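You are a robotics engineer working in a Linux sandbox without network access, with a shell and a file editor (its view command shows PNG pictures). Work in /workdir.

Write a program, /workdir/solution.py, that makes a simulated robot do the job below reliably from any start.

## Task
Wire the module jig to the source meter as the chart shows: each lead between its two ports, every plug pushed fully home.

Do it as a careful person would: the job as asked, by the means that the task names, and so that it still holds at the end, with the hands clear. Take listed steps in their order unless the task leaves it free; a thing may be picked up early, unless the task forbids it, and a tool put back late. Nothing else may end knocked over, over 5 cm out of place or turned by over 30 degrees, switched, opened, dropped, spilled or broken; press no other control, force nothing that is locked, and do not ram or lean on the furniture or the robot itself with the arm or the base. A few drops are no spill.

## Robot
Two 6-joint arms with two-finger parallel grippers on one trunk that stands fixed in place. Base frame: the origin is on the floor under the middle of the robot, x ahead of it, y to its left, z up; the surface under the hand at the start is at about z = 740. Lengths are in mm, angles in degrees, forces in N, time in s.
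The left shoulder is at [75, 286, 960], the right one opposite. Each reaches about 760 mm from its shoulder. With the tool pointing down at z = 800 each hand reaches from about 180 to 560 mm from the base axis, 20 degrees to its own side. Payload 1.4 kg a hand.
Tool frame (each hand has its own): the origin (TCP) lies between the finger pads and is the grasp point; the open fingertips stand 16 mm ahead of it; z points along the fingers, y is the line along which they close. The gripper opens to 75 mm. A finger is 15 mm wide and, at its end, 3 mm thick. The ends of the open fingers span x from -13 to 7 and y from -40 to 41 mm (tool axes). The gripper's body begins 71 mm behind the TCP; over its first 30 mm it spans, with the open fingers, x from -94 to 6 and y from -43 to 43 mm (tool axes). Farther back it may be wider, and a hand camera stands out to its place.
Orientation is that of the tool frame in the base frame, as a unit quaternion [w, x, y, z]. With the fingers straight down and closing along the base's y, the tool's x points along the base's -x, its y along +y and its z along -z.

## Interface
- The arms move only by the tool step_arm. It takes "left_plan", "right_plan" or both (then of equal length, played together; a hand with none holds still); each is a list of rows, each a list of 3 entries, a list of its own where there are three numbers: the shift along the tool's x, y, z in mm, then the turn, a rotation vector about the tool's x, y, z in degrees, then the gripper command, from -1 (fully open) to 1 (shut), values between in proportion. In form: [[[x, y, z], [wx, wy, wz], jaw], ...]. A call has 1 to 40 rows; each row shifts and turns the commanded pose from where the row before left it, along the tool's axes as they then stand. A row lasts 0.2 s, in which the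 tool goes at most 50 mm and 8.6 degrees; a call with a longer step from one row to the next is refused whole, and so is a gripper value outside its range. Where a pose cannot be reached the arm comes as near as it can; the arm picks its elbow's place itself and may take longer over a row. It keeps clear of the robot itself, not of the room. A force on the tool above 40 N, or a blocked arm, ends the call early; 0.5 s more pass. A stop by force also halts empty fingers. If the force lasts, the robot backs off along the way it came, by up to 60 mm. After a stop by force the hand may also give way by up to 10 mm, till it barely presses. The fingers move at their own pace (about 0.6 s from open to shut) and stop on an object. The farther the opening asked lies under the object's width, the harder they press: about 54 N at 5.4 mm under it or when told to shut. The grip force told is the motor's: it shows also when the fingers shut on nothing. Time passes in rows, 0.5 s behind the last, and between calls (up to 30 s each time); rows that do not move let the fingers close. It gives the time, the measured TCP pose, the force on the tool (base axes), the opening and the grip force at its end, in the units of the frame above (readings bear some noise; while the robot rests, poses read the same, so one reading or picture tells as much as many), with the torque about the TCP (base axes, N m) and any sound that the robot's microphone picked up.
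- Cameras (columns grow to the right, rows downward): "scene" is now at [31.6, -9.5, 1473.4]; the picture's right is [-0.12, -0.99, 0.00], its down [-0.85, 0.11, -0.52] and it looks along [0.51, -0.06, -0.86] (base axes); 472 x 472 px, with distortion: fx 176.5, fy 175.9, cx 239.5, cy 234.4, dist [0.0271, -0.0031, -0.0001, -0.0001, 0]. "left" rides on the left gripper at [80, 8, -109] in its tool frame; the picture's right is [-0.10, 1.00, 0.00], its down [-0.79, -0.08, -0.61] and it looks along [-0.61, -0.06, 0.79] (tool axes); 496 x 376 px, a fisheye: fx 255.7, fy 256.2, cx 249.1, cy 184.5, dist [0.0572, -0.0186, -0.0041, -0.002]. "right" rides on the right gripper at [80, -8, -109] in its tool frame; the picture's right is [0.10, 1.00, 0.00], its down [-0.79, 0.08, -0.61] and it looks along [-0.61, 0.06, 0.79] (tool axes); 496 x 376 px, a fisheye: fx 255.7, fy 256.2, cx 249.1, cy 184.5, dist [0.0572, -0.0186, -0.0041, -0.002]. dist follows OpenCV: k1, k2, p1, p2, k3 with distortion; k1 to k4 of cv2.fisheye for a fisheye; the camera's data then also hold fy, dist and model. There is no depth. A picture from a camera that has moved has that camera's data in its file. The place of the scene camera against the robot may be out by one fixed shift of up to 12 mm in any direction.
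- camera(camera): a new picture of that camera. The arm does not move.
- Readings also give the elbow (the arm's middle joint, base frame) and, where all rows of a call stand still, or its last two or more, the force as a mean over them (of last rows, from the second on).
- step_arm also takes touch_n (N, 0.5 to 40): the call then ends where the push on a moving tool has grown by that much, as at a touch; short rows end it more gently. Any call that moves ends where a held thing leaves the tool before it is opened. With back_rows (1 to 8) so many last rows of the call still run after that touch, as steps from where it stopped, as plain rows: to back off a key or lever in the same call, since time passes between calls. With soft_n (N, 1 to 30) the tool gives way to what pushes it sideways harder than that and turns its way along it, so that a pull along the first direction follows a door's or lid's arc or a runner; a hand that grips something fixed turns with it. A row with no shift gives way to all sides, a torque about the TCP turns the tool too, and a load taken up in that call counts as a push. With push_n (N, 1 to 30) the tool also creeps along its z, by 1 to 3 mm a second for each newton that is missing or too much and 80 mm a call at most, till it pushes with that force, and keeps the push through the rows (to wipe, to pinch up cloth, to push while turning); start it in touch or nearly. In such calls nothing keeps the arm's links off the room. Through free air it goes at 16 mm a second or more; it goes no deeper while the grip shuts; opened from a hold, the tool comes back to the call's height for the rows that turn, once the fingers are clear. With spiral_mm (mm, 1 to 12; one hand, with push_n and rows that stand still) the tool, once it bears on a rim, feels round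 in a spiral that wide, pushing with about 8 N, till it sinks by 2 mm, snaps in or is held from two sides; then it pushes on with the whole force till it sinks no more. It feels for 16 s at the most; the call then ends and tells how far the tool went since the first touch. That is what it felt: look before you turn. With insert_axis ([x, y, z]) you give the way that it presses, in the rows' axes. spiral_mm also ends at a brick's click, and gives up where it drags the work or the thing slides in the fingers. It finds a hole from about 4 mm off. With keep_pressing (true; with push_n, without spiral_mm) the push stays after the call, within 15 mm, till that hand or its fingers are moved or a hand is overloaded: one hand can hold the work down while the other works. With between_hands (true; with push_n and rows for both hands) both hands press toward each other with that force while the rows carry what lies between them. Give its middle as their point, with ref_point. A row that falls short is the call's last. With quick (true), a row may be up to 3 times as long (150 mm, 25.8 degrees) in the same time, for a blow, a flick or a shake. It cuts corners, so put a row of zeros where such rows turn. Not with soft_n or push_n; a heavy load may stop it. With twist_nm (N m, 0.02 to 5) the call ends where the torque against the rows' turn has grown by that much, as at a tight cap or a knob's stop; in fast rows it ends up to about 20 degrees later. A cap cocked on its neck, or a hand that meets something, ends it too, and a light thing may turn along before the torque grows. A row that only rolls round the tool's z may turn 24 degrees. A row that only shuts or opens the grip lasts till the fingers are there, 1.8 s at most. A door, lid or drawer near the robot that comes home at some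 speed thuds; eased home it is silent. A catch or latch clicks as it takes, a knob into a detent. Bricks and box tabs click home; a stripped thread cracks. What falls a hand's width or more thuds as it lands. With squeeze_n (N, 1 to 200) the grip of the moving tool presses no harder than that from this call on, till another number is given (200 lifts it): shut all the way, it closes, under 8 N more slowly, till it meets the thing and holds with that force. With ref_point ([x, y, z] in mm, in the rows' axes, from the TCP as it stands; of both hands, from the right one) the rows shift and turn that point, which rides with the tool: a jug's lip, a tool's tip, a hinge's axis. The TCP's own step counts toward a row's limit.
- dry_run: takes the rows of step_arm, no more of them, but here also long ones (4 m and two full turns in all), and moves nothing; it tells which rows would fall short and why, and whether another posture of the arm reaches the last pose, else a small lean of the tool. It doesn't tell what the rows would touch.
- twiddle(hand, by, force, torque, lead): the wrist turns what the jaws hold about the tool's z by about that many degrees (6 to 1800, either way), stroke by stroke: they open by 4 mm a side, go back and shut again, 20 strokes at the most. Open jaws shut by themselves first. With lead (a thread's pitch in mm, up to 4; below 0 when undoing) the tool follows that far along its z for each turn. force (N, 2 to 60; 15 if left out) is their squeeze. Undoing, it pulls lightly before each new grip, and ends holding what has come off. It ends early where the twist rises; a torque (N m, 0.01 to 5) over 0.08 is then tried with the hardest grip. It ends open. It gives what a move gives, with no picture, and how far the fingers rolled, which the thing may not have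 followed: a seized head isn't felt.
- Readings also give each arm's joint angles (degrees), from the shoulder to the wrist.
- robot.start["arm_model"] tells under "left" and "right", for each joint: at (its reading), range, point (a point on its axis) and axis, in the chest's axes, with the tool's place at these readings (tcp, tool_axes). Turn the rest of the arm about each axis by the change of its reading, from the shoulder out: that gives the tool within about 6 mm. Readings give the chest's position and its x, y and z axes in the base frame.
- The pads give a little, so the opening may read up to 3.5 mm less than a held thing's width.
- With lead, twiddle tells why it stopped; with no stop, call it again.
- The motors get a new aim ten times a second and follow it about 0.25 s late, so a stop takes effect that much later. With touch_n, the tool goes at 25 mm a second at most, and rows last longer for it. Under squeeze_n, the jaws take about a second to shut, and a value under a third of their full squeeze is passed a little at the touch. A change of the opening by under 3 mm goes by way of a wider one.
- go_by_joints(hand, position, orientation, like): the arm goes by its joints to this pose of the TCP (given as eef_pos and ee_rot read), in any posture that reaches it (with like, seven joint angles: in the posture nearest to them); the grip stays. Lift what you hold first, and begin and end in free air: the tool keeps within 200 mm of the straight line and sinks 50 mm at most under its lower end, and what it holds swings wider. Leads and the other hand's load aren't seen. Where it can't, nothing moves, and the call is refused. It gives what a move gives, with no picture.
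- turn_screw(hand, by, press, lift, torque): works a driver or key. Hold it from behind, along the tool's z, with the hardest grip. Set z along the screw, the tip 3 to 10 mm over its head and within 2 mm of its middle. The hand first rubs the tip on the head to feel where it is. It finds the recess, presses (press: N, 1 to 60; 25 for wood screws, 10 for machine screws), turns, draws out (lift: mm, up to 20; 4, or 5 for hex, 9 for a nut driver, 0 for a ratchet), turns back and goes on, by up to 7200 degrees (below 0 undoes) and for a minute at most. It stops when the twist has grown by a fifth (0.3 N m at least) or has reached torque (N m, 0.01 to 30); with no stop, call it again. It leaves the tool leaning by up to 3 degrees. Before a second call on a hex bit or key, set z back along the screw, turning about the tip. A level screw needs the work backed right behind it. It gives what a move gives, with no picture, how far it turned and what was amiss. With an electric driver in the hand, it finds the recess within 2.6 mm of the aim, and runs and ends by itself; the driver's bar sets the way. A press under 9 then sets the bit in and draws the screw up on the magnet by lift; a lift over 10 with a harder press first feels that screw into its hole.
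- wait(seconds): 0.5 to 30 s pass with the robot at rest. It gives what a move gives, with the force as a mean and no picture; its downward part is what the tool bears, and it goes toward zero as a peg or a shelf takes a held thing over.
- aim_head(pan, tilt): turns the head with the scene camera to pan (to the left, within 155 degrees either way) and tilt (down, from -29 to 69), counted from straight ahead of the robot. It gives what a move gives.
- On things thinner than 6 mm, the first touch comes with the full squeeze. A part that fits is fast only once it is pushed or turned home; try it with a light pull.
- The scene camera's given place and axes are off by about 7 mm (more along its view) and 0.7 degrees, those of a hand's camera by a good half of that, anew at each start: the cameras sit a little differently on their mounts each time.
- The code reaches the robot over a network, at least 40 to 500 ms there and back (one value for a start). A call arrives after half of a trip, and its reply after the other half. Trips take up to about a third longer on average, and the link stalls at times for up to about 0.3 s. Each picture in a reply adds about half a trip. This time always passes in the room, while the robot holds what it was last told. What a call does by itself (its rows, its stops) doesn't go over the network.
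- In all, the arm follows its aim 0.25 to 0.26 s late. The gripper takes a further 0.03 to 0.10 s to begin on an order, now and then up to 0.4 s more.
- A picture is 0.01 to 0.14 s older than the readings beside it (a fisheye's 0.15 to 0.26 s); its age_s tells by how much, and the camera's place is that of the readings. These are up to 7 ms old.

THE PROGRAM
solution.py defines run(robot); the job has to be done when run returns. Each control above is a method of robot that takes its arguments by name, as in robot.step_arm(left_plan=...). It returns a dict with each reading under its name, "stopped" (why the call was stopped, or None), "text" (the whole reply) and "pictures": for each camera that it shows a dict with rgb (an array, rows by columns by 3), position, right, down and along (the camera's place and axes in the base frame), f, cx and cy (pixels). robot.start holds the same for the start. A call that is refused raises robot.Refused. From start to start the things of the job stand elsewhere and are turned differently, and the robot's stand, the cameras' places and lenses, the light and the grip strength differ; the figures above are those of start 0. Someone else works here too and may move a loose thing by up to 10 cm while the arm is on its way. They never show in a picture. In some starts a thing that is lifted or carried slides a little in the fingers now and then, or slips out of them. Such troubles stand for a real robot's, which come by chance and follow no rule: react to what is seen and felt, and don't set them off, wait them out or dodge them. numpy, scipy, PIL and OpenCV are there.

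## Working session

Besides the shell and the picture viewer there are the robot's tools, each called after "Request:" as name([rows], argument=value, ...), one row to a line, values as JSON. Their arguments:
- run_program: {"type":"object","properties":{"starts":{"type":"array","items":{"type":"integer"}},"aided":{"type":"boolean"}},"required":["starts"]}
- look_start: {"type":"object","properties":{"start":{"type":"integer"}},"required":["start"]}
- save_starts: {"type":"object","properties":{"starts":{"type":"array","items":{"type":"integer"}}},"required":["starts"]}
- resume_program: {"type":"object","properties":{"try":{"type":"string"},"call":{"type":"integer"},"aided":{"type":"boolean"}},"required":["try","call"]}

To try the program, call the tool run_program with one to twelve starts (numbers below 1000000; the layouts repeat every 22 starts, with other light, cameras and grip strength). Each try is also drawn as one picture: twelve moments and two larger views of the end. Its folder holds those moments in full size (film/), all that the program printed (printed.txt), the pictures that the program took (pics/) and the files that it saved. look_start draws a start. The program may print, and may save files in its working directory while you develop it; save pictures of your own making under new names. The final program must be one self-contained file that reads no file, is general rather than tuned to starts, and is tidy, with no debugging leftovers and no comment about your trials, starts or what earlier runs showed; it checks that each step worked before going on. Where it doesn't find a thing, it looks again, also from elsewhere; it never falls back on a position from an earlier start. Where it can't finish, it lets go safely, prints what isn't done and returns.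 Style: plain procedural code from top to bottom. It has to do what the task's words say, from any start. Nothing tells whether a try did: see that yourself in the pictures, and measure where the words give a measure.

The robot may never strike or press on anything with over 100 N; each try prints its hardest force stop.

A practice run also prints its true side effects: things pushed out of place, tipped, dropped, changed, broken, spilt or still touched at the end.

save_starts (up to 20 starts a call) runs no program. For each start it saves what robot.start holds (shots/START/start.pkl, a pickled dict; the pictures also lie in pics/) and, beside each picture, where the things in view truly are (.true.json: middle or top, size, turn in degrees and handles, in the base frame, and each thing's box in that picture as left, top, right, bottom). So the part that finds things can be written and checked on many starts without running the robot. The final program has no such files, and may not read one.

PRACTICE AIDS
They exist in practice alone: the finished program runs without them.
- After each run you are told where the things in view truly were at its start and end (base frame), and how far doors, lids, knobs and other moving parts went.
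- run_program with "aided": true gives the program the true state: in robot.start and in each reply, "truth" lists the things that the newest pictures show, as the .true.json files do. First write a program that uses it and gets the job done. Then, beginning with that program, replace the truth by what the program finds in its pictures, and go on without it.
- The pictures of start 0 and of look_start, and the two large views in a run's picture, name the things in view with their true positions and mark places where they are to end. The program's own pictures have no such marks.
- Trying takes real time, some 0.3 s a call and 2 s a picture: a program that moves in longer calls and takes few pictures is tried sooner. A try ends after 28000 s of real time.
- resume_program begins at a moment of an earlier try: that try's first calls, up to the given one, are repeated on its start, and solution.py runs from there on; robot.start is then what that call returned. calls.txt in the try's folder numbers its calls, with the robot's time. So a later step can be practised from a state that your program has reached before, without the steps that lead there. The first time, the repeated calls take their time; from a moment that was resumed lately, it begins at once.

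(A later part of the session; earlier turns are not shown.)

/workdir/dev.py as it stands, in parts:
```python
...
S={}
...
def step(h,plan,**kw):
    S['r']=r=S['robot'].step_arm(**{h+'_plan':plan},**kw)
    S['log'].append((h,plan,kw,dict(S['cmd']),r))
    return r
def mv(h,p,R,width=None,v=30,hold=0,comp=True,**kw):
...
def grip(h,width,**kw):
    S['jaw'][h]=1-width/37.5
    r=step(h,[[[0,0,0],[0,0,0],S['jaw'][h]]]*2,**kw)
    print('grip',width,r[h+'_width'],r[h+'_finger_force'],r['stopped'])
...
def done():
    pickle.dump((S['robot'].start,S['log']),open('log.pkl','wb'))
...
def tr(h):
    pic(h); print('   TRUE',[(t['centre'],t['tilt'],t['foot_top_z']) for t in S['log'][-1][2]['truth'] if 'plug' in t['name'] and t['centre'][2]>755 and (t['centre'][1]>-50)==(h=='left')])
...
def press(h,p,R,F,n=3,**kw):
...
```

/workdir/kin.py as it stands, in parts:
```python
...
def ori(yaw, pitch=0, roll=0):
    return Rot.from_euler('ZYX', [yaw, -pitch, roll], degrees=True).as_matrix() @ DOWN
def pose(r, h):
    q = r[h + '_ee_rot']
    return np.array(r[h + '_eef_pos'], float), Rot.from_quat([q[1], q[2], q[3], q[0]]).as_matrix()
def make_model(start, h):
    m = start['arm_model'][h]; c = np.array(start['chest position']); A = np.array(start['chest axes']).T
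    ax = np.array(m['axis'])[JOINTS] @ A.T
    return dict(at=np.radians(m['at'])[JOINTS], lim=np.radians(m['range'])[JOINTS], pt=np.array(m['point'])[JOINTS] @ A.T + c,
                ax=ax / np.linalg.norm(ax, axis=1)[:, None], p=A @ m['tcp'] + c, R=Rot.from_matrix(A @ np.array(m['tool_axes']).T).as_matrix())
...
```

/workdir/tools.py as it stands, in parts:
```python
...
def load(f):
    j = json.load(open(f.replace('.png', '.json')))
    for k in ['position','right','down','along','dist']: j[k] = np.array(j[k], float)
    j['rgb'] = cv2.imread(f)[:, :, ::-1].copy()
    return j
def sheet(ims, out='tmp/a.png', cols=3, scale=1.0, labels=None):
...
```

Request:
resume_program(try="runs/005_start0", call=74, aided=true)

```text
start 0: the program ran to its end; ended at 121 s after 44 calls; force stops 0; side effects: wi yellow a is still touched; wi green b is still touched; picture: runs/007_start0/film.png
truly, at the start (base frame, mm): red lead middle [473.0, -157.0, 743.0]; red plug middle [498.0, 102.0, 747.0], turned -99.0 degrees; red plug middle [447.0, -416.0, 747.0], turned 83.0 degrees; yellow lead middle [356.0, 18.0, 743.0]; yellow plug middle [359.0, 273.0, 747.0], turned -89.0 degrees; yellow plug middle [332.0, -235.0, 747.0], turned 120.0 degrees; blue lead middle [471.0, -37.0, 743.0]; blue plug middle [504.0, 221.0, 747.0], turned -118.0 degrees; blue plug middle [441.0, -295.0, 747.0], turned 83.0 degrees; black lead middle [342.0, -78.0, 743.0]; black plug middle [324.0, 175.0, 747.0], turned -108.0 degrees; black plug middle [353.0, -328.0, 747.0], turned 44.0 degrees; green lead middle [507.0, 55.0, 743.0]; green plug middle [518.0, 315.0, 747.0], turned -84.0 degrees; green plug middle [496.0, -205.0, 747.0], turned 88.0 degrees
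truly, at the end (base frame, mm): red lead middle [469.0, -157.0, 743.0]; red plug middle [483.0, 103.0, 747.0], turned -96.0 degrees; red plug middle [447.0, -416.0, 747.0], turned 86.0 degrees; yellow lead middle [369.0, -1.0, 752.0]; yellow plug middle [520.0, 143.0, 794.0], turned 157.0 degrees; yellow plug middle [331.0, -247.0, 747.0], turned 151.0 degrees; blue lead middle [459.0, -38.0, 743.0]; blue plug middle [500.0, 213.0, 747.0], turned -149.0 degrees; blue plug middle [441.0, -297.0, 747.0], turned 84.0 degrees; black lead middle [339.0, -77.0, 743.0]; black plug middle [322.0, 173.0, 747.0], turned -129.0 degrees; black plug middle [353.0, -328.0, 747.0], turned 54.0 degrees; green lead middle [450.0, -50.0, 755.0]; green plug middle [520.0, 194.0, 747.0], turned 165.0 degrees; green plug middle [493.0, -236.0, 798.0], turned -81.0 degrees; wiring chart middle [826.0, 19.0, 873.0], turned -101.0 degrees
 -2.  -0.6]
   eef_pos: [515.6, -236.8, 808.9] | force: [-11.2, 0.3, -3.4] | moment: [0.01, 0.26, 0.02] | width: 13.6 | joint angles: [9.1, 33.2, 0.0, 105.5, 9.6, 95.4, 8.0]
   TRUE [([518.0, -236.0, 796.0], 90, [789.0, 804.0])]
right [ 484.  -236.5  807. ] err [7.2 2.2 3.7] [ 0.7 -1.9 -0.5] F [4.4, 0.2, -1.5] 13.6 53.9 None
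   TRUE [([495.0, -237.0, 799.0], 90, [791.0, 806.0])]
left [461. 139. 812.] err [ 1.  -1.3  1.1] [-0.7 -0.4 -0.6] F [-3.4, 0.7, -0.5] 13.4 53.9 None
left [481. 139. 812.] err [1.3 1.  1.7] [ 0.2 -0.3 -0.4] F [-4.3, 0.8, 0.0] 13.4 53.8 None
left [496. 139. 812.] err [-0.1 -0.2  1.4] [-0.  -0.  -0.5] F [-4.3, 1.2, -0.5] 13.4 53.6 None
   TRUE [([504.0, 146.0, 798.0], 89, [790.0, 806.0])]
press [1. 0. 0.] err [-2.8 -1.4  0.4] [ 0.1  0.5 -0.5]
   eef_pos: [501.2, 137.6, 812.4] | force: [-5.0, 0.9, 0.2] | moment: [0.01, 0.07, -0.01] | width: 13.4 | joint angles: [20.8, 43.5, 0.0, 83.0, 35.3, 96.7, 19.2]
   TRUE [([510.0, 144.0, 797.0], 88, [789.0, 806.0])]
press [2. 0. 0.] err [-0.9 -1.7  0.4] [ 0.1  0.3 -0.3]
   eef_pos: [503.1, 137.3, 812.4] | force: [-5.0, 0.0, -1.1] | moment: [-0.04, 0.11, 0.0] | width: 13.4 | joint angles: [20.8, 43.6, 0.0, 82.9, 34.9, 96.8, 19.3]
   TRUE [([511.0, 144.0, 797.0], 89, [789.0, 805.0])]
press [3. 0. 0.] err [ 0.4 -1.3  0.3] [ 0.1 -0.  -0.3]
   eef_pos: [504.4, 137.7, 812.3] | force: [-6.6, 1.2, -0.6] | moment: [0.07, 0.13, 0.02] | width: 13.4 | joint angles: [20.7, 43.6, 0.0, 82.9, 34.7, 96.9, 19.3]
   TRUE [([512.0, 144.0, 797.0], 89, [789.0, 805.0])]
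press [5. 0. 0.] err [ 1.8 -1.2  0.4] [ 0.  -0.3 -0.2]
   eef_pos: [505.8, 137.8, 812.4] | force: [-7.4, 1.9, -0.2] | moment: [0.01, 0.14, -0.02] | width: 13.4 | joint angles: [20.7, 43.6, 0.0, 82.8, 34.4, 96.9, 19.3]
   TRUE [([513.0, 144.0, 797.0], 89, [789.0, 805.0])]
press [8. 0. 0.] err [ 7.6 -0.9  0.6] [-0.2 -1.5 -0. ]
   eef_pos: [511.6, 138.1, 812.6] | force: [-8.7, 1.0, -1.8] | moment: [0.04, 0.18, -0.05] | width: 13.4 | joint angles: [20.5, 43.8, 0.0, 82.8, 33.1, 97.2, 19.3]
   TRUE [([518.0, 144.0, 796.0], 90, [789.0, 803.0])]
press [12.  0.  0.] err [10.3 -0.5  1. ] [-0.2 -2.   0.2]
   eef_pos: [514.3, 138.5, 813.0] | force: [-15.2, 2.2, -2.2] | moment: [-0.01, 0.19, 0.02] | width: 13.4 | joint angles: [20.4, 43.8, 0.0, 82.7, 32.7, 97.4, 19.3]
   TRUE [([520.0, 144.0, 796.0], 90, [789.0, 803.0])]
left [481. 139. 812.] err [26.8 -6.6 -0.3] [-2.6 -5.2  0.8] F [10.3, -2.5, -4.2] 13.4 54.1 None
   TRUE [([520.0, 143.0, 794.0], 94, [784.0, 804.0])]
```

```bash
cd /workdir; head -32 runs/007_start0/printed.txt | cut -c1-400; python3 -c "
from tools import *
L=sorted(glob.glob('runs/007_start0/pics/*left.png'));R=sorted(glob.glob('runs/007_start0/pics/*right.png'))
sheet(R[:2],scale=2)
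sheet([load(f)['rgb'][::-1,::-1][130:250,190:310] for f in R[-8:]+L[-8:]],'tmp/b.png',scale=2,cols=8)
"
```

```text
left [430.  30. 830.] err [-1.2  2.4 -2.8] [ 0.5  0.3 -0. ] F [0.6, 0.1, -2.3] 13.4 53.8 None
right [ 420. -110.  900.] err [ -7.8  -5.7 -13.1] [-1.   1.9 -1.5] F [1.3, 0.8, -2.6] 13.6 53.6 None
right [420. -40. 890.] err [-1.7  0.  -0.3] [-0.3  0.6 -0.3] F [-3.8, -1.9, 0.7] 13.6 54.1 None
   TRUE [([440.0, 47.0, 811.0], 88, [802.0, 819.0]), ([419.0, -35.0, 881.0], 113, [861.0, 901.0])]
right [ 420. -200.  830.] err [-7.4 -0.9  6.1] [ 0.5 -0.5  1. ] F [-3.4, -0.6, 0.2] 13.6 53.7 None
left [430. 140. 830.] err [ 0.   0.7 -1. ] [0.1 0.3 0.1] F [2.9, -1.4, -0.6] 13.4 53.8 None
right [ 464.  -236.5  807. ] err [-3.   0.7 -0.1] [-0.4  0.1  0.1] F [-3.4, -0.3, 1.0] 13.6 54.1 None
right [ 484.  -236.5  807. ] err [-0.7  0.3  1. ] [-0.1 -0.4  0.4] F [-3.5, 0.8, 0.4] 13.6 54.2 None
right [ 499.  -236.5  807. ] err [-2.2  1.1  0.7] [ 0.2 -0.  -0.2] F [-4.6, -0.4, -0.3] 13.6 53.9 None
   TRUE [([501.0, -235.0, 797.0], 88, [789.0, 805.0])]
press [1. 0. 0.] err [-2.4  1.1  0.5] [-0.1 -0.1 -0.5]
   eef_pos: [504.6, -235.4, 807.5] | force: [-4.3, -1.8, 0.3] | moment: [0.06, 0.04, -0.04] | width: 13.6 | joint angles: [9.3, 32.4, 0.0, 106.4, 11.4, 95.0, 8.4]
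   TRUE [([510.0, -235.0, 797.0], 89, [789.0, 805.0])]
press [2. 0. 0.] err [0.3 0.8 0.9] [-0.2 -0.3 -0.6]
   eef_pos: [507.3, -235.7, 807.9] | force: [-6.6, -0.7, -0.4] | moment: [0.02, 0.0, -0.03] | width: 13.6 | joint angles: [9.2, 32.8, 0.0, 105.9, 11.4, 95.1, 8.4]
   TRUE [([512.0, -235.0, 797.0], 89, [789.0, 805.0])]
press [3. 0. 0.] err [0.7 0.9 1.1] [-0.2 -0.4 -0.6]
   eef_pos: [507.7, -235.6, 808.1] | force: [-5.6, -0.8, 0.2] | moment: [0.02, 0.07, -0.04] | width: 13.6 | joint angles: [9.3, 32.8, 0.0, 105.8, 11.4, 95.2, 8.4]
   TRUE [([512.0, -235.0, 797.0], 89, [789.0, 805.0])]
press [5. 0. 0.] err [1.5 0.4 1.3] [-0.3 -0.6 -0.6]
   eef_pos: [508.5, -236.1, 808.3] | force: [-7.1, -0.4, -0.5] | moment: [0.03, 0.15, -0.07] | width: 13.6 | joint angles: [9.2, 32.8, 0.0, 105.8, 11.2, 95.2, 8.3]
   TRUE [([512.0, -235.0, 797.0], 89, [789.0, 805.0])]
press [8. 0. 0.] err [5.9 0.2 1.3] [-0.3 -1.4 -0.7]
   eef_pos: [512.9, -236.3, 808.3] | force: [-9.0, -0.7, -2.2] | moment: [0.02, 0.21, -0.05] | width: 13.6 | joint angles: [9.2, 33.1, 0.0, 105.6, 10.4, 95.4, 8.3]
   TRUE [([518.0, -236.0, 796.0], 90, [789.0, 804.0])]
press [12.  0.  0.] err [ 8.6 -0.3  1.9] [-0.3 -2.  -0.6]
   eef_pos: [515.6, -236.8, 808.9] | force: [-11.2, 0.3, -3.4] | moment: [0.01, 0.26, 0.02] | width: 13.6 | joint angles: [9.1, 33.2, 0.0, 105.5, 9.6, 95.4, 8.0]
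   TRUE [([518.0, -236.0, 796.0], 90, [789.0, 804.0])]
right [ 484.  -236.5  807. ] err [7.2 2.2 3.7] [ 0.7 -1.9 -0.5] F [4.4, 0.2, -1.5] 13.6 53.9 None
   TRUE [([495.0, -237.0, 799.0], 90, [791.0, 806.0])]
left [461. 139. 812.] err [ 1.  -1.3  1.1] [-0.7 -0.4 -0.6] F [-3.4, 0.7, -0.5] 13.4 53.9 None
left [481. 139. 812.] err [1.3 1.  1.7] [ 0.2 -0.3 -0.4] F [-4.3, 0.8, 0.0] 13.4 53.8 None
```

View /workdir/tmp/a.png

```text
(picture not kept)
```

View /workdir/tmp/b.png

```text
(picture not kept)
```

```bash
cd /workdir; cat > solution.py <<'EOF'
import sys; sys.path.insert(0,'/workdir')
from dev import *
def run(robot):
    s,log=pickle.load(open('/workdir/runs/005_start0/log.pkl','rb'))
    S.update(robot=robot,r=log[-1][3],M={h:make_model(s,h) for h in H},cmd=[e for e in log if e[0]!='pic'][-1][3],jaw={h:1 for h in H},log=[])
    for h,P,pit in [('right',[499,-236.5,807],30),('left',[496,139,812],20)]:
        R=ori(0,pit); P=np.array(P)
        mv(h,P+[-35,0,0],R,v=8); mv(h,P+[-15,0,0],R,v=8); mv(h,P+[0,0,0],R,v=8)
        for f in (2,8,12,18):
            press(h,P+[12,0,0],R,np.array([f,0,0.])); tr(h)
        P,R=pose(S['r'],h); P=P-[3,0,0]
        mv(h,P,R,v=8,comp=False); grip(h,24); tr(h)
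        mv(h,P+[-10,0,1],R,v=8); grip(h,0); tr(h)
        for f in (4,8,12,18,24):
            press(h,P+[-6,0,1],R,np.array([f,0,0.])); tr(h)
        P,R=pose(S['r'],h); P=P-[4,0,0]
        for f in (-2,-4):
            press(h,P,R,np.array([f,0,0.])); tr(h)
        mv(h,P,R,v=8,comp=False); grip(h,24); tr(h)
        mv(h,P+[-15,0,25],R,v=8); grip(h,75); tr(h)
        mv(h,P+[10,0,70],ori(0,0),v=15); tr(h)
        mv(h,P+[-30,0,80],ori(80 if h=='left' else -80,10),v=15); tr(h)
    done()
EOF
```

```text
(no output)
```

Request:
resume_program(try="runs/005_start0", call=74, aided=true)

```text
start 0: the program ran to its end; ended at 173 s after 82 calls; force stops 0; side effects: none; picture: runs/008_start0/film.png
truly, at the start (base frame, mm): red lead middle [473.0, -157.0, 743.0]; red plug middle [498.0, 102.0, 747.0], turned -99.0 degrees; red plug middle [447.0, -416.0, 747.0], turned 83.0 degrees; yellow lead middle [356.0, 18.0, 743.0]; yellow plug middle [359.0, 273.0, 747.0], turned -89.0 degrees; yellow plug middle [332.0, -235.0, 747.0], turned 120.0 degrees; blue lead middle [471.0, -37.0, 743.0]; blue plug middle [504.0, 221.0, 747.0], turned -118.0 degrees; blue plug middle [441.0, -295.0, 747.0], turned 83.0 degrees; black lead middle [342.0, -78.0, 743.0]; black plug middle [324.0, 175.0, 747.0], turned -108.0 degrees; black plug middle [353.0, -328.0, 747.0], turned 44.0 degrees; green lead middle [507.0, 55.0, 743.0]; green plug middle [518.0, 315.0, 747.0], turned -84.0 degrees; green plug middle [496.0, -205.0, 747.0], turned 88.0 degrees
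truly, at the end (base frame, mm): red lead middle [469.0, -157.0, 743.0]; red plug middle [483.0, 103.0, 747.0], turned -95.0 degrees; red plug middle [447.0, -416.0, 747.0], turned 86.0 degrees; yellow lead middle [299.0, -2.0, 743.0]; yellow plug middle [375.0, 189.0, 750.0], turned 21.0 degrees; yellow plug middle [331.0, -247.0, 747.0], turned 108.0 degrees; blue lead middle [459.0, -38.0, 743.0]; blue plug middle [500.0, 213.0, 747.0], turned -148.0 degrees; blue plug middle [441.0, -297.0, 747.0], turned 85.0 degrees; black lead middle [341.0, -78.0, 743.0]; black plug middle [324.0, 175.0, 747.0], turned -170.0 degrees; black plug middle [352.0, -330.0, 747.0], turned 74.0 degrees; green lead middle [403.0, -62.0, 747.0]; green plug middle [514.0, 167.0, 747.0], turned 71.0 degrees; green plug middle [377.0, -261.0, 750.0], turned -1.0 degrees; wiring chart middle [826.0, 19.0, 873.0], turned -101.0 degrees
36.9   24.    -3.4] [ 5.4 29.  -3.3] F [3.5, -1.9, -0.3] 13.4 54.0 None
grip 24 24.4 0.1 None
   TRUE []
left [487.4 138.  819.8] err [-124.7   23.1    6.7] [ 4.9 27.7 -3.4] F [0.5, -0.6, -0.8] 24.4 0.1 None
grip 0 0.0 37.5 None
   TRUE []
press [4. 0. 0.] err [-115.1   17.5    1.3] [ 3.9 24.3 -3.5]
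   eef_pos: [376.3, 155.5, 821.1] | force: [0.2, -0.1, 0.3] | moment: [-0.02, 0.01, 0.07] | width: 0.0 | joint angles: [22.8, 39.3, 0.0, 90.0, 56.9, 91.1, 18.7] | stops so far: 2
   TRUE []
press [8. 0. 0.] err [-86.7  11.3   0.4] [ 2.6 18.  -3.2]
   eef_pos: [404.7, 149.3, 820.2] | force: [-3.1, 1.3, 0.3] | moment: [-0.06, 0.05, 0.01] | width: 0.0 | joint angles: [22.5, 39.3, 0.0, 88.7, 51.8, 92.3, 18.8] | stops so far: 2
   TRUE []
press [12.  0.  0.] err [-54.9   4.    3.7] [ 1.4 11.  -2.7]
   eef_pos: [436.5, 142.0, 823.5] | force: [-3.1, 0.6, -0.1] | moment: [-0.02, 0.04, -0.04] | width: 0.0 | joint angles: [22.2, 39.2, 0.0, 87.1, 46.6, 93.6, 19.0] | stops so far: 2
   TRUE []
press [18.  0.  0.] err [-7.4 -0.7 15.3] [-0.1  1.5 -0.8]
   eef_pos: [484.0, 137.3, 835.1] | force: [-4.6, 1.2, 0.0] | moment: [-0.03, 0.04, -0.04] | width: 0.0 | joint angles: [21.3, 39.6, 0.0, 84.0, 40.0, 95.9, 19.6] | stops so far: 2
   TRUE []
press [24.  0.  0.] err [38.8 -4.4 31.4] [-1.3 -8.2  1.6]
   eef_pos: [530.2, 133.6, 851.2] | force: [-4.8, 1.9, 0.0] | moment: [-0.01, 0.06, -0.03] | width: 0.0 | joint angles: [20.6, 40.3, 0.0, 80.9, 33.0, 98.6, 20.4] | stops so far: 2
   TRUE []
press [-2.  0.  0.] err [-138.1   22.   -13.2] [ 5.5 31.6 -3.9]
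   eef_pos: [388.1, 155.6, 838.0] | force: [4.9, -1.0, -0.1] | moment: [0.01, -0.07, 0.03] | width: 0.0 | joint angles: [22.4, 39.5, 0.0, 85.3, 60.9, 92.1, 19.3] | stops so far: 2
   TRUE []
press [-4.  0.  0.] err [-152.    23.7  -11.2] [ 6.2 34.8 -4.5]
   eef_pos: [374.2, 157.3, 840.0] | force: [4.2, -1.3, -0.7] | moment: [0.01, -0.06, 0.04] | width: 0.0 | joint angles: [22.7, 39.5, 0.0, 85.8, 63.5, 91.4, 19.0] | stops so far: 2
   TRUE []
left [526.2 133.6 851.2] err [-139.    19.3  -16.1] [ 5.1 31.4 -4.6] F [-1.4, 1.1, -1.3] 0.0 36.6 None
grip 24 24.0 0.1 None
   TRUE []
left [511.2 133.6 876.2] err [-103.    13.9  -13.2] [ 4.6 27.9 -3.7] F [-0.6, 0.4, -2.0] 24.0 0.0 None
grip 75 75.0 0.0 None
   TRUE []
left [536.2 133.6 921.2] err [-124.8   17.1  -36.3] [ 2.9 11.7 -3.3] F [-6.4, 2.0, -0.8] 75.0 0.1 None
   TRUE []
left [496.2 133.6 931.2] err [-73.7   6.7 -30.7] [ -2.6  14.9 -29.8] F [5.0, -1.7, -0.8] 75.0 0.1 None
   TRUE []
```

```bash
cd /workdir; sed -e 's/| moment.*joint angles: [^|]*//' runs/008_start0/printed.txt | head -46 | cut -c1-200; python3 -c "
from tools import *
L=sorted(glob.glob('runs/008_start0/pics/*left.png'));R=sorted(glob.glob('runs/008_start0/pics/*right.png'))
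sheet(R[-3:]+L[-3:],scale=1.3)
"
```

```text
right [ 464.  -236.5  807. ] err [-0.3 -0.9 -2.3] [ 0.1  0.3 -0.4] F [3.7, -0.4, -1.8] 13.6 54.1 None
right [ 484.  -236.5  807. ] err [ 0.8  0.1 -0.2] [-0.1 -0.1  0.2] F [-3.4, 0.0, -0.4] 13.6 54.1 None
right [ 499.  -236.5  807. ] err [-0.7  1.5  0.5] [-0.1  0.1  0.7] F [-4.3, -0.5, 0.0] 13.6 53.9 None
press [2. 0. 0.] err [-2.3  0.2  1. ] [-0.4  0.3  0.2]
   eef_pos: [508.7, -236.3, 808.0] | force: [-7.6, -1.5, 1.8] 
   TRUE [([513.0, -236.0, 797.0], 88, [789.0, 805.0])]
press [8. 0. 0.] err [ 3.8 -0.3  1.3] [-0.5 -1.  -0. ]
   eef_pos: [514.8, -236.8, 808.3] | force: [-10.4, -0.8, -0.3] 
   TRUE [([518.0, -236.0, 796.0], 89, [789.0, 804.0])]
press [12.  0.  0.] err [ 5.3 -0.5  2. ] [-0.6 -1.3 -0.1]
   eef_pos: [516.3, -237.0, 809.0] | force: [-13.1, -1.7, -2.0] 
   TRUE [([519.0, -236.0, 796.0], 89, [789.0, 804.0])]
press [18.  0.  0.] err [5.4 0.  0.7] [-0.5 -1.2 -0. ]
   eef_pos: [516.4, -236.5, 807.7] | force: [0.1, 0.5, 1.2] | stops so far: 1 | stopped in row 7 (right hand): the arm was blocked; the commanded pose is now the measured one
   TRUE [([521.0, -236.0, 796.0], 90, [789.0, 804.0])]
right [ 513.4 -236.5  807.7] err [-132.3  -15.7  -32.7] [-3.5 26.8  0.9] F [2.2, 0.2, 0.1] 13.6 54.1 None
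grip 24 23.6 0.0 None
   TRUE []
right [ 503.4 -236.5  808.7] err [-118.3  -15.7  -23.2] [-3.3 25.4  0.9] F [3.7, 1.3, -1.9] 23.6 0.0 None
grip 0 0.0 41.8 None
   TRUE []
press [4. 0. 0.] err [-107.3  -12.5  -24.9] [-2.8 21.8  1. ]
   eef_pos: [400.1, -249.0, 783.8] | force: [-1.3, -1.3, 1.5] | stops so far: 1
   TRUE []
press [8. 0. 0.] err [-80.1  -8.5 -22.7] [-2.  15.8  1.1]
   eef_pos: [427.3, -245.0, 786.0] | force: [-3.1, -0.2, 0.9] | stops so far: 1
   TRUE []
press [12.  0.  0.] err [-47.1  -3.6 -11.7] [-1.   9.1  0.9]
   eef_pos: [460.3, -240.1, 797.0] | force: [-4.0, -1.1, 0.9] | stops so far: 1
   TRUE []
press [18.  0.  0.] err [0.2 0.5 7.7] [ 0.1 -0.8  0.5]
   eef_pos: [507.6, -236.0, 816.4] | force: [-3.6, -0.7, 0.7] | stops so far: 1
   TRUE []
press [24.  0.  0.] err [20.4  1.9 18.4] [ 0.3 -5.1  0.1]
   eef_pos: [527.8, -234.6, 827.1] | force: [-9.9, -1.0, 2.6] | stops so far: 1
   TRUE []
press [-2.  0.  0.] err [-143.1  -15.6  -36.1] [-3.8 29.8  1.3]
   eef_pos: [380.7, -250.2, 791.0] | force: [2.6, 0.5, -0.3] | stops so far: 1
   TRUE []
press [-4.  0.  0.] err [-159.   -17.1  -37.1] [-4.  33.1  1.3]
   eef_pos: [364.8, -251.7, 790.0] | force: [2.4, -0.4, -0.8] | stops so far: 1
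   TRUE []
right [ 523.8 -234.6  827.1] err [-140.7  -14.1  -38.4] [-3.6 29.   1.5] F [-3.2, 0.2, 0.6] 0.0 41.5 None
grip 24 24.0 0.1 None
   TRUE []
right [ 508.8 -234.6  852.1] err [-108.   -12.2  -37.1] [-3.3 26.3  1. ] F [-0.3, -0.1, -1.3] 24.0 0.1 None
```

View /workdir/tmp/a.png

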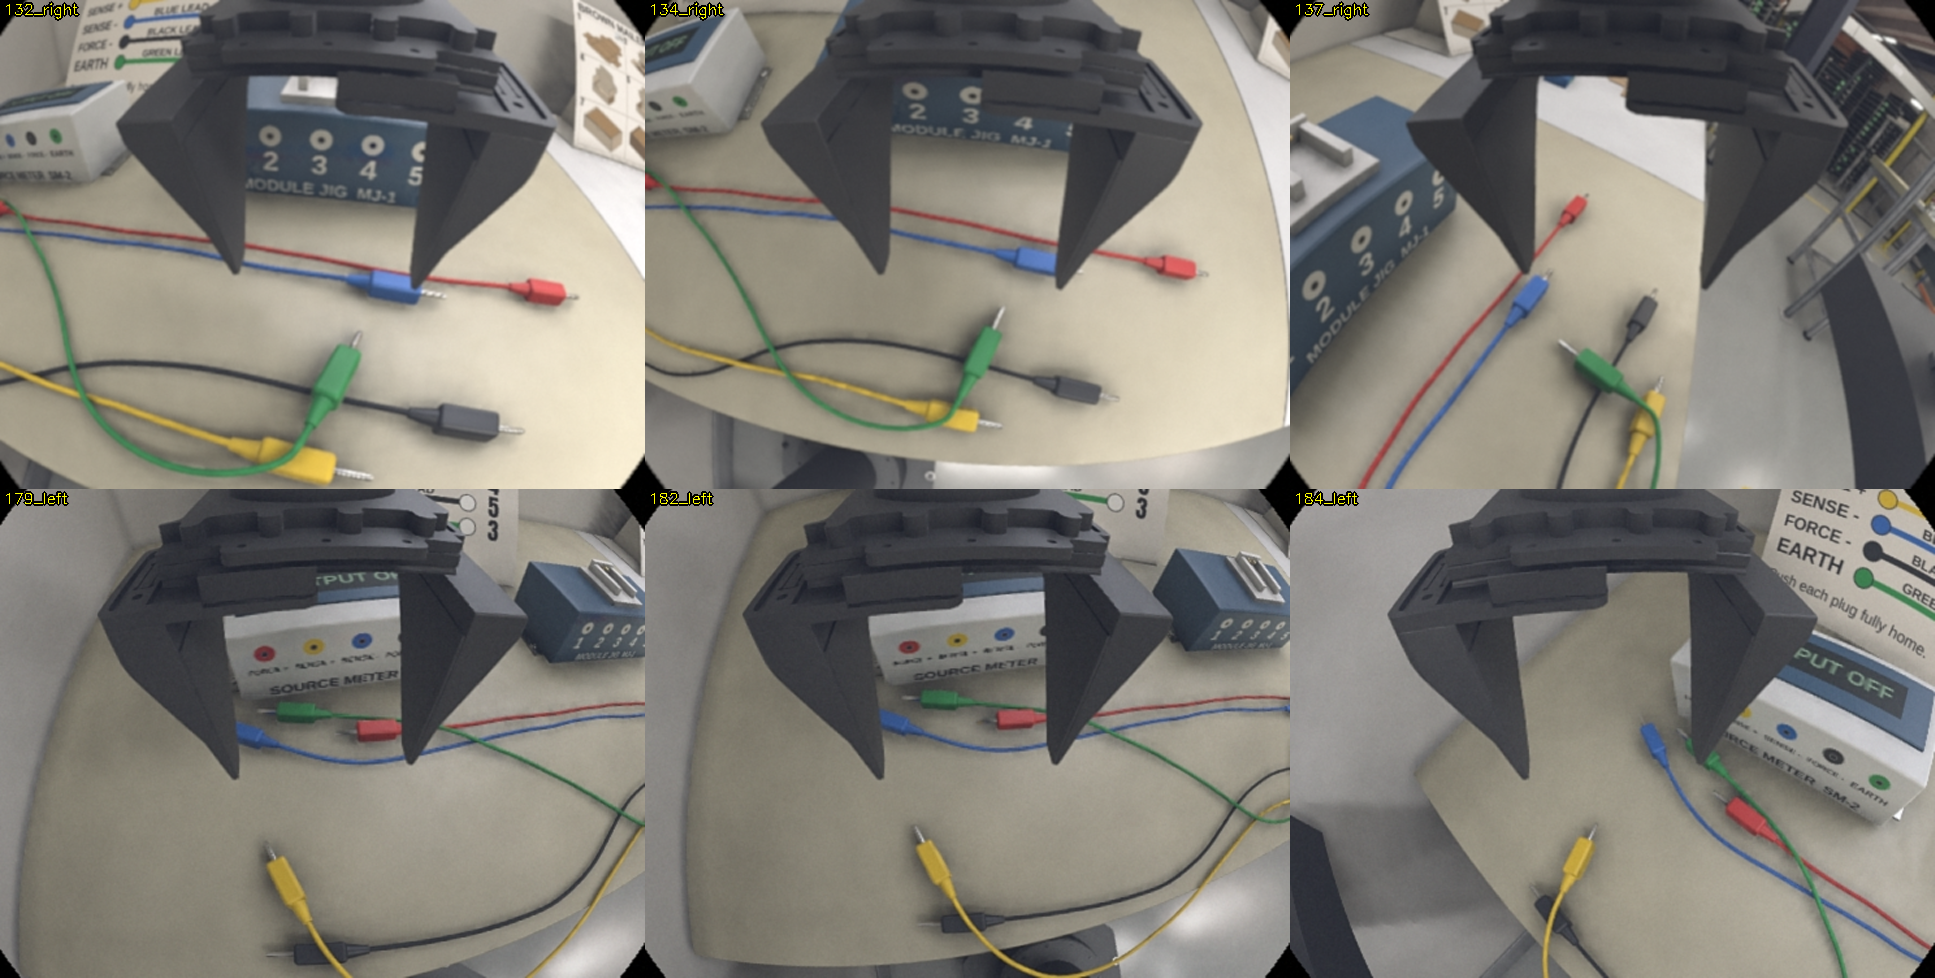

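```bash
cd /workdir; python3 - <<'EOF'
s=open('dev.py').read()
s=s.replace("""    S['log'].append((h,plan,kw""","""    if r['stopped'] and 'measured one' in r['stopped']: S['cmd'][h]=pose(r,h)
    S['log'].append((h,plan,kw""")
open('dev.py','w').write(s)
s=open('solution.py').read()
s=s.replace("(2,8,12,18)","(2,8,12)").replace("(4,8,12,18,24)","(4,8,10,12,13,14,15,16,17)").replace("for f in (-2,-4)","for f in (0,-2,-4)").replace("    done()","    done()\n    print(' '*2500)")
open('solution.py','w').write(s)
EOF
```

```text
(no output)
```

Request:
resume_program(try="runs/005_start0", call=74, aided=true)

```text
start 0: the program ran to its end; ended at 178 s after 98 calls; force stops 0; side effects: none; picture: runs/009_start0/film.png
truly, at the start (base frame, mm): red lead middle [473.0, -157.0, 743.0]; red plug middle [498.0, 102.0, 747.0], turned -99.0 degrees; red plug middle [447.0, -416.0, 747.0], turned 83.0 degrees; yellow lead middle [356.0, 18.0, 743.0]; yellow plug middle [359.0, 273.0, 747.0], turned -89.0 degrees; yellow plug middle [332.0, -235.0, 747.0], turned 120.0 degrees; blue lead middle [471.0, -37.0, 743.0]; blue plug middle [504.0, 221.0, 747.0], turned -118.0 degrees; blue plug middle [441.0, -295.0, 747.0], turned 83.0 degrees; black lead middle [342.0, -78.0, 743.0]; black plug middle [324.0, 175.0, 747.0], turned -108.0 degrees; black plug middle [353.0, -328.0, 747.0], turned 44.0 degrees; green lead middle [507.0, 55.0, 743.0]; green plug middle [518.0, 315.0, 747.0], turned -84.0 degrees; green plug middle [496.0, -205.0, 747.0], turned 88.0 degrees
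truly, at the end (base frame, mm): red lead middle [469.0, -157.0, 743.0]; red plug middle [483.0, 103.0, 747.0], turned -93.0 degrees; red plug middle [447.0, -416.0, 747.0], turned 86.0 degrees; yellow lead middle [361.0, 1.0, 744.0]; yellow plug middle [507.0, 150.0, 753.0], turned -131.0 degrees; yellow plug middle [331.0, -247.0, 747.0], turned 35.0 degrees; blue lead middle [459.0, -38.0, 743.0]; blue plug middle [500.0, 213.0, 747.0], turned -152.0 degrees; blue plug middle [441.0, -297.0, 747.0], turned 85.0 degrees; black lead middle [342.0, -78.0, 743.0]; black plug middle [324.0, 175.0, 747.0], turned -114.0 degrees; black plug middle [353.0, -328.0, 747.0], turned 43.0 degrees; green lead middle [462.0, -51.0, 754.0]; green plug middle [519.0, 196.0, 749.0], turned -103.0 degrees; green plug middle [525.0, -237.0, 796.0], turned -112.0 degrees; wiring chart middle [826.0, 19.0, 873.0], turned -101.0 degrees
```

```bash
cd /workdir; sed -e 's/| moment.*joint angles: [^|]*//' runs/009_start0/printed.txt | tr '\n' '~' | sed -e 's/~   / /g' -e 's/  */ /g' | tr '~' '\n' | cut -c1-260; python3 -c "
from tools import *
L=sorted(glob.glob('runs/009_start0/pics/*left.png'));R=sorted(glob.glob('runs/009_start0/pics/*right.png'))
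sheet(R[-3:]+L[-3:],scale=1.3)
"
```

```text
right [ 464. -236.5 807. ] err [ 0.1 -0.2 -2.3] [-0.2 0.2 -0.5] F [3.7, -0.3, -1.8] 13.6 54.1 None
right [ 484. -236.5 807. ] err [-0.6 0.7 -0.2] [-0.1 -0.1 0.2] F [-3.6, 0.1, -0.4] 13.6 54.1 None
right [ 499. -236.5 807. ] err [-0.7 1. 0.6] [-0.2 -0.1 0.4] F [-4.4, -0.6, 0.0] 13.6 53.9 None
press [2. 0. 0.] err [-2.3 0.3 0.9] [-0.5 0.2 -0. ] eef_pos: [508.7, -236.2, 807.9] | force: [-7.6, -1.5, 1.8] TRUE [([513.0, -236.0, 797.0], 88, [789.0, 805.0])]
press [8. 0. 0.] err [ 3.8 -0.3 1.3] [-0.4 -1.1 -0.1] eef_pos: [514.8, -236.8, 808.3] | force: [-11.0, -1.0, -0.3] TRUE [([518.0, -236.0, 796.0], 89, [789.0, 804.0])]
press [12. 0. 0.] err [ 5.3 -0.5 1.9] [-0.4 -1.4 -0.1] eef_pos: [516.3, -237.0, 808.9] | force: [-14.2, -1.8, -1.6] TRUE [([519.0, -236.0, 796.0], 89, [789.0, 804.0])]
right [ 513.3 -237. 808.9] err [ 0.5 1.5 -1.2] [0.2 0.6 0.3] F [2.2, 0.4, 0.9] 13.6 54.2 None
grip 24 23.6 0.0 None TRUE [([519.0, -237.0, 796.0], 91, [788.0, 803.0])]
right [ 503.3 -237. 809.9] err [-2.4 0.2 -2.2] [-0.1 0.7 -0.1] F [3.5, -0.6, -1.0] 23.6 0.1 None
grip 0 13.6 53.8 None TRUE [([519.0, -236.0, 796.0], 91, [788.0, 804.0])]
press [4. 0. 0.] err [-4.6 0.6 -1. ] [-0. 0.5 -0.4] eef_pos: [502.7, -236.4, 808.9] | force: [-9.6, -1.3, 1.0] TRUE [([519.0, -236.0, 796.0], 90, [788.0, 804.0])]
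press [8. 0. 0.] err [-3.3 -0.1 -0.4] [-0. 0.2 -0.3] eef_pos: [504.0, -237.1, 809.5] | force: [-11.4, -0.8, 0.5] TRUE [([519.0, -236.0, 796.0], 90, [788.0, 804.0])]
press [10. 0. 0.] err [-2.1 -0.2 -0.1] [-0. -0. -0.3] eef_pos: [505.2, -237.2, 809.8] | force: [-13.8, -0.7, 0.6] TRUE [([520.0, -236.0, 796.0], 90, [788.0, 804.0])]
press [12. 0. 0.] err [-1.4 0. 0.2] [-0.2 -0. -0.3] eef_pos: [505.9, -237.0, 810.1] | force: [-13.8, -0.9, 0.1] TRUE [([520.0, -236.0, 796.0], 90, [788.0, 804.0])]
press [13. 0. 0.] err [-0.5 -0.2 0.4] [-0.2 -0.1 -0.3] eef_pos: [506.8, -237.2, 810.3] | force: [-15.2, -1.3, 0.1] TRUE [([521.0, -236.0, 796.0], 90, [788.0, 804.0])]
press [14. 0. 0.] err [-2.9 0.5 -1.1] [-0.1 0.5 -0.1] eef_pos: [504.4, -236.5, 808.8] | force: [-1.3, 0.6, 1.6] | stops so far: 1 | stopped in row 2 (right hand): the arm was blocked; the commanded pose is now the measured one TRUE [([521.0, -236.0, 796.0], 90
press [15. 0. 0.] err [-1.4 0.4 -1.1] [-0.1 0.1 -0. ] eef_pos: [505.9, -236.6, 808.8] | force: [-0.3, 0.0, 0.9] | stops so far: 2 | stopped in row 17 (right hand): the arm was blocked; the commanded pose is now the measured one TRUE [([522.0, -236.0, 796.0], 9
press [16. 0. 0.] err [ 1.1 0.3 -1.1] [-0. -0.5 0. ] eef_pos: [508.4, -236.7, 808.8] | force: [-0.6, -0.3, 1.3] | heard: snap | stops so far: 3 | stopped in row 18 (right hand): the arm was blocked; the commanded pose is now the measured one TRUE [([525.0, -23
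press [17. 0. 0.] err [ 0.8 0.4 -1.3] [-0. -0.4 0.1] eef_pos: [508.1, -236.6, 808.6] | force: [-0.7, 0.3, 1.0] | stops so far: 4 | stopped in row 18 (right hand): the arm was blocked; the commanded pose is now the measured one TRUE [([525.0, -236.0, 796.0], 91
press [0. 0. 0.] err [ 3.1 0.4 -0.1] [0.1 0.1 0.1] eef_pos: [507.2, -236.2, 808.5] | force: [3.7, 0.2, 1.2] | stops so far: 4 TRUE [([525.0, -236.0, 796.0], 91, [787.0, 804.0])]
press [-2. 0. 0.] err [ 2.2 0.6 -0.8] [ 0.3 -0.8 0.3] eef_pos: [506.3, -236.0, 807.8] | force: [6.6, 1.1, 0.8] | stops so far: 4 TRUE [([525.0, -236.0, 795.0], 92, [786.0, 804.0])]
press [-4. 0. 0.] err [ 1.7 0.7 -1.1] [ 0.2 -0.7 0.3] eef_pos: [505.8, -235.9, 807.5] | force: [8.3, 1.0, 0.9] | stops so far: 4 TRUE [([525.0, -236.0, 795.0], 92, [786.0, 804.0])]
right [ 504.1 -236.6 808.6] err [ 2.6 0.6 -1. ] [ 0.2 -0.9 0.3] F [2.0, -0.6, -1.2] 13.6 53.3 None
grip 24 24.4 0.0 None TRUE [([525.0, -237.0, 796.0], 91, [788.0, 804.0])]
right [ 489.1 -236.6 833.6] err [ 1.5 -1.2 -1. ] [-0.1 -0.7 -0.5] F [4.2, 0.1, -0.6] 24.4 0.0 None
grip 75 75.0 0.1 None TRUE [([525.0, -237.0, 796.0], 91, [788.0, 804.0])]
right [ 514.1 -236.6 878.6] err [19.6 1. -0.6] [ 0.3 -5.7 0. ] F [-3.5, 0.5, -1.4] 75.0 0.0 None TRUE [([525.0, -237.0, 796.0], 91, [788.0, 804.0])]
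right [ 474.1 -236.6 888.6] err [ 1.2 -4.8 -0.4] [-0.2 -0.4 1. ] F [4.2, 0.0, 0.8] 75.0 0.2 None TRUE [([525.0, -237.0, 796.0], 91, [788.0, 804.0])]
left [461. 139. 812.] err [ 0.9 -2.4 3.1] [-0.5 -0.4 0.4] F [4.9, -1.3, 0.0] 13.4 53.8 None
left [481. 139. 812.] err [ 0.3 -3.2 5.4] [-1.2 -0.9 -0.2] F [-3.6, 1.2, -0.9] 13.4 54.0 None
left [496. 139. 812.] err [ 0. -1.7 5.9] [-0.5 -0.9 -0.3] F [-4.0, 2.0, -0.1] 13.4 54.2 None
press [2. 0. 0.] err [-8.3 -2.3 6. ] [ 0. 0.7 -0.2] eef_pos: [499.7, 136.7, 818.0] | force: [-9.5, 2.2, 0.7] | stops so far: 4 TRUE [([507.0, 143.0, 803.0], 88, [795.0, 811.0])]
press [8. 0. 0.] err [-6.8 -1.3 6.9] [ 0.1 0.7 -0.1] eef_pos: [501.2, 137.7, 818.9] | force: [-13.3, 2.1, 1.3] | stops so far: 4 TRUE [([507.0, 143.0, 803.0], 88, [794.0, 812.0])]
press [12. 0. 0.] err [-5.7 -0.4 7.2] [0.1 0.4 0.1] eef_pos: [502.3, 138.6, 819.2] | force: [-19.4, 3.1, 0.8] | stops so far: 4 TRUE [([507.0, 143.0, 803.0], 88, [794.0, 812.0])]
left [499.3 138.6 819.2] err [-0.5 -3.1 -2.9] [-0.4 0.5 -0.4] F [3.8, -1.0, -0.4] 13.4 54.3 None
grip 24 24.4 0.2 None TRUE []
left [489.3 138.6 820.2] err [ 0.7 -2.4 2.7] [-0.8 -0.2 0.4] F [4.8, -1.3, -1.1] 24.4 0.0 None
grip 0 0.0 37.1 None TRUE []
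press [4. 0. 0.] err [25.2 -7.8 18.2] [-2.4 -6.3 1.1] eef_pos: [518.5, 130.8, 838.4] | force: [-4.1, 1.8, 0.4] | stops so far: 4 TRUE []
press [8. 0. 0.] err [ 52.5 -10.1 31.8] [ -3.6 -12.2 2. ] eef_pos: [545.8, 128.5, 852.0] | force: [-3.8, 0.3, 0.2] | stops so far: 4 TRUE []
press [10. 0. 0.] err [ 64.1 -11.1 37. ] [ -4. -15.3 2.6] eef_pos: [557.4, 127.5, 857.2] | force: [-2.5, 1.3, -0.8] | stops so far: 4 TRUE []
press [12. 0. 0.] err [ 76.9 -11.7 44.3] [ -4.7 -18.3 3.1] eef_pos: [570.2, 126.9, 864.5] | force: [-2.6, 0.7, 0.1] | stops so far: 4 TRUE []
press [13. 0. 0.] err [ 83.4 -11.8 50. ] [ -4.8 -19.9 3.5] eef_pos: [576.7, 126.8, 870.2] | force: [-3.6, 1.9, -0.2] | stops so far: 4 TRUE []
press [14. 0. 0.] err [ 90. -11.2 54.8] [ -5.2 -21.2 3.8] eef_pos: [583.3, 127.4, 875.0] | force: [-4.1, 0.7, 0.3] | stops so far: 4 TRUE []
press [15. 0. 0.] err [ 96.6 -12. 59.4] [ -5.6 -22.9 4.1] eef_pos: [589.9, 126.6, 879.6] | force: [-1.5, 0.2, 0.7] | stops so far: 4 TRUE []
press [16. 0. 0.] err [101.1 -11.1 62.3] [ -5.5 -24.1 4.4] eef_pos: [594.4, 127.5, 882.5] | force: [-4.1, 1.9, -0.2] | stops so far: 4 TRUE []
press [17. 0. 0.] err [107.9 -10.7 67.1] [ -5.9 -25.8 4.7] eef_pos: [601.2, 127.9, 887.3] | force: [-3.6, 0.4, -0.4] | stops so far: 4 TRUE []
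press [0. 0. 0.] err [ 1.2 -0.3 -3.8] [-0. 0.4 -0. ] eef_pos: [598.4, 127.6, 883.5] | force: [4.1, -1.8, -0.6] | stops so far: 4 TRUE []
press [-2. 0. 0.] err [-6.8 -0.6 -3.8] [ 0.1 1.4 -0.4] eef_pos: [590.4, 127.3, 883.5] | force: [3.9, -1.4, -1.0] | stops so far: 4 TRUE []
press [-4. 0. 0.] err [-15.3 0.2 -10.4] [ 0.5 3.6 -0.7] eef_pos: [581.9, 128.1, 876.9] | force: [4.1, -1.0, 0.0] | stops so far: 4 TRUE []
left [597.2 127.9 887.3] err [-8.4 0.4 -6.8] [-0.1 2. -0.4] F [-2.7, 0.9, -0.2] 0.0 37.0 None
grip 24 24.0 0.1 None TRUE []
left [582.2 127.9 912.3] err [ 1. -0.8 3.5] [-0.9 -0.6 0.5] F [4.8, -0.9, 0.1] 24.0 0.1 None
grip 75 74.8 0.1 None TRUE []
left [607.2 127.9 957.3] err [-73.9 19.7 -39.9] [ -3.7 -11.1 0.6] F [-6.1, 1.4, -3.0] 74.8 0.0 None TRUE []
left [567.2 127.9 967.3] err [-29.8 9.3 -18.6] [-3.4 -8.2 -1.3] F [3.2, -1.0, -0.5] 74.8 0.1 None TRUE [] 
```

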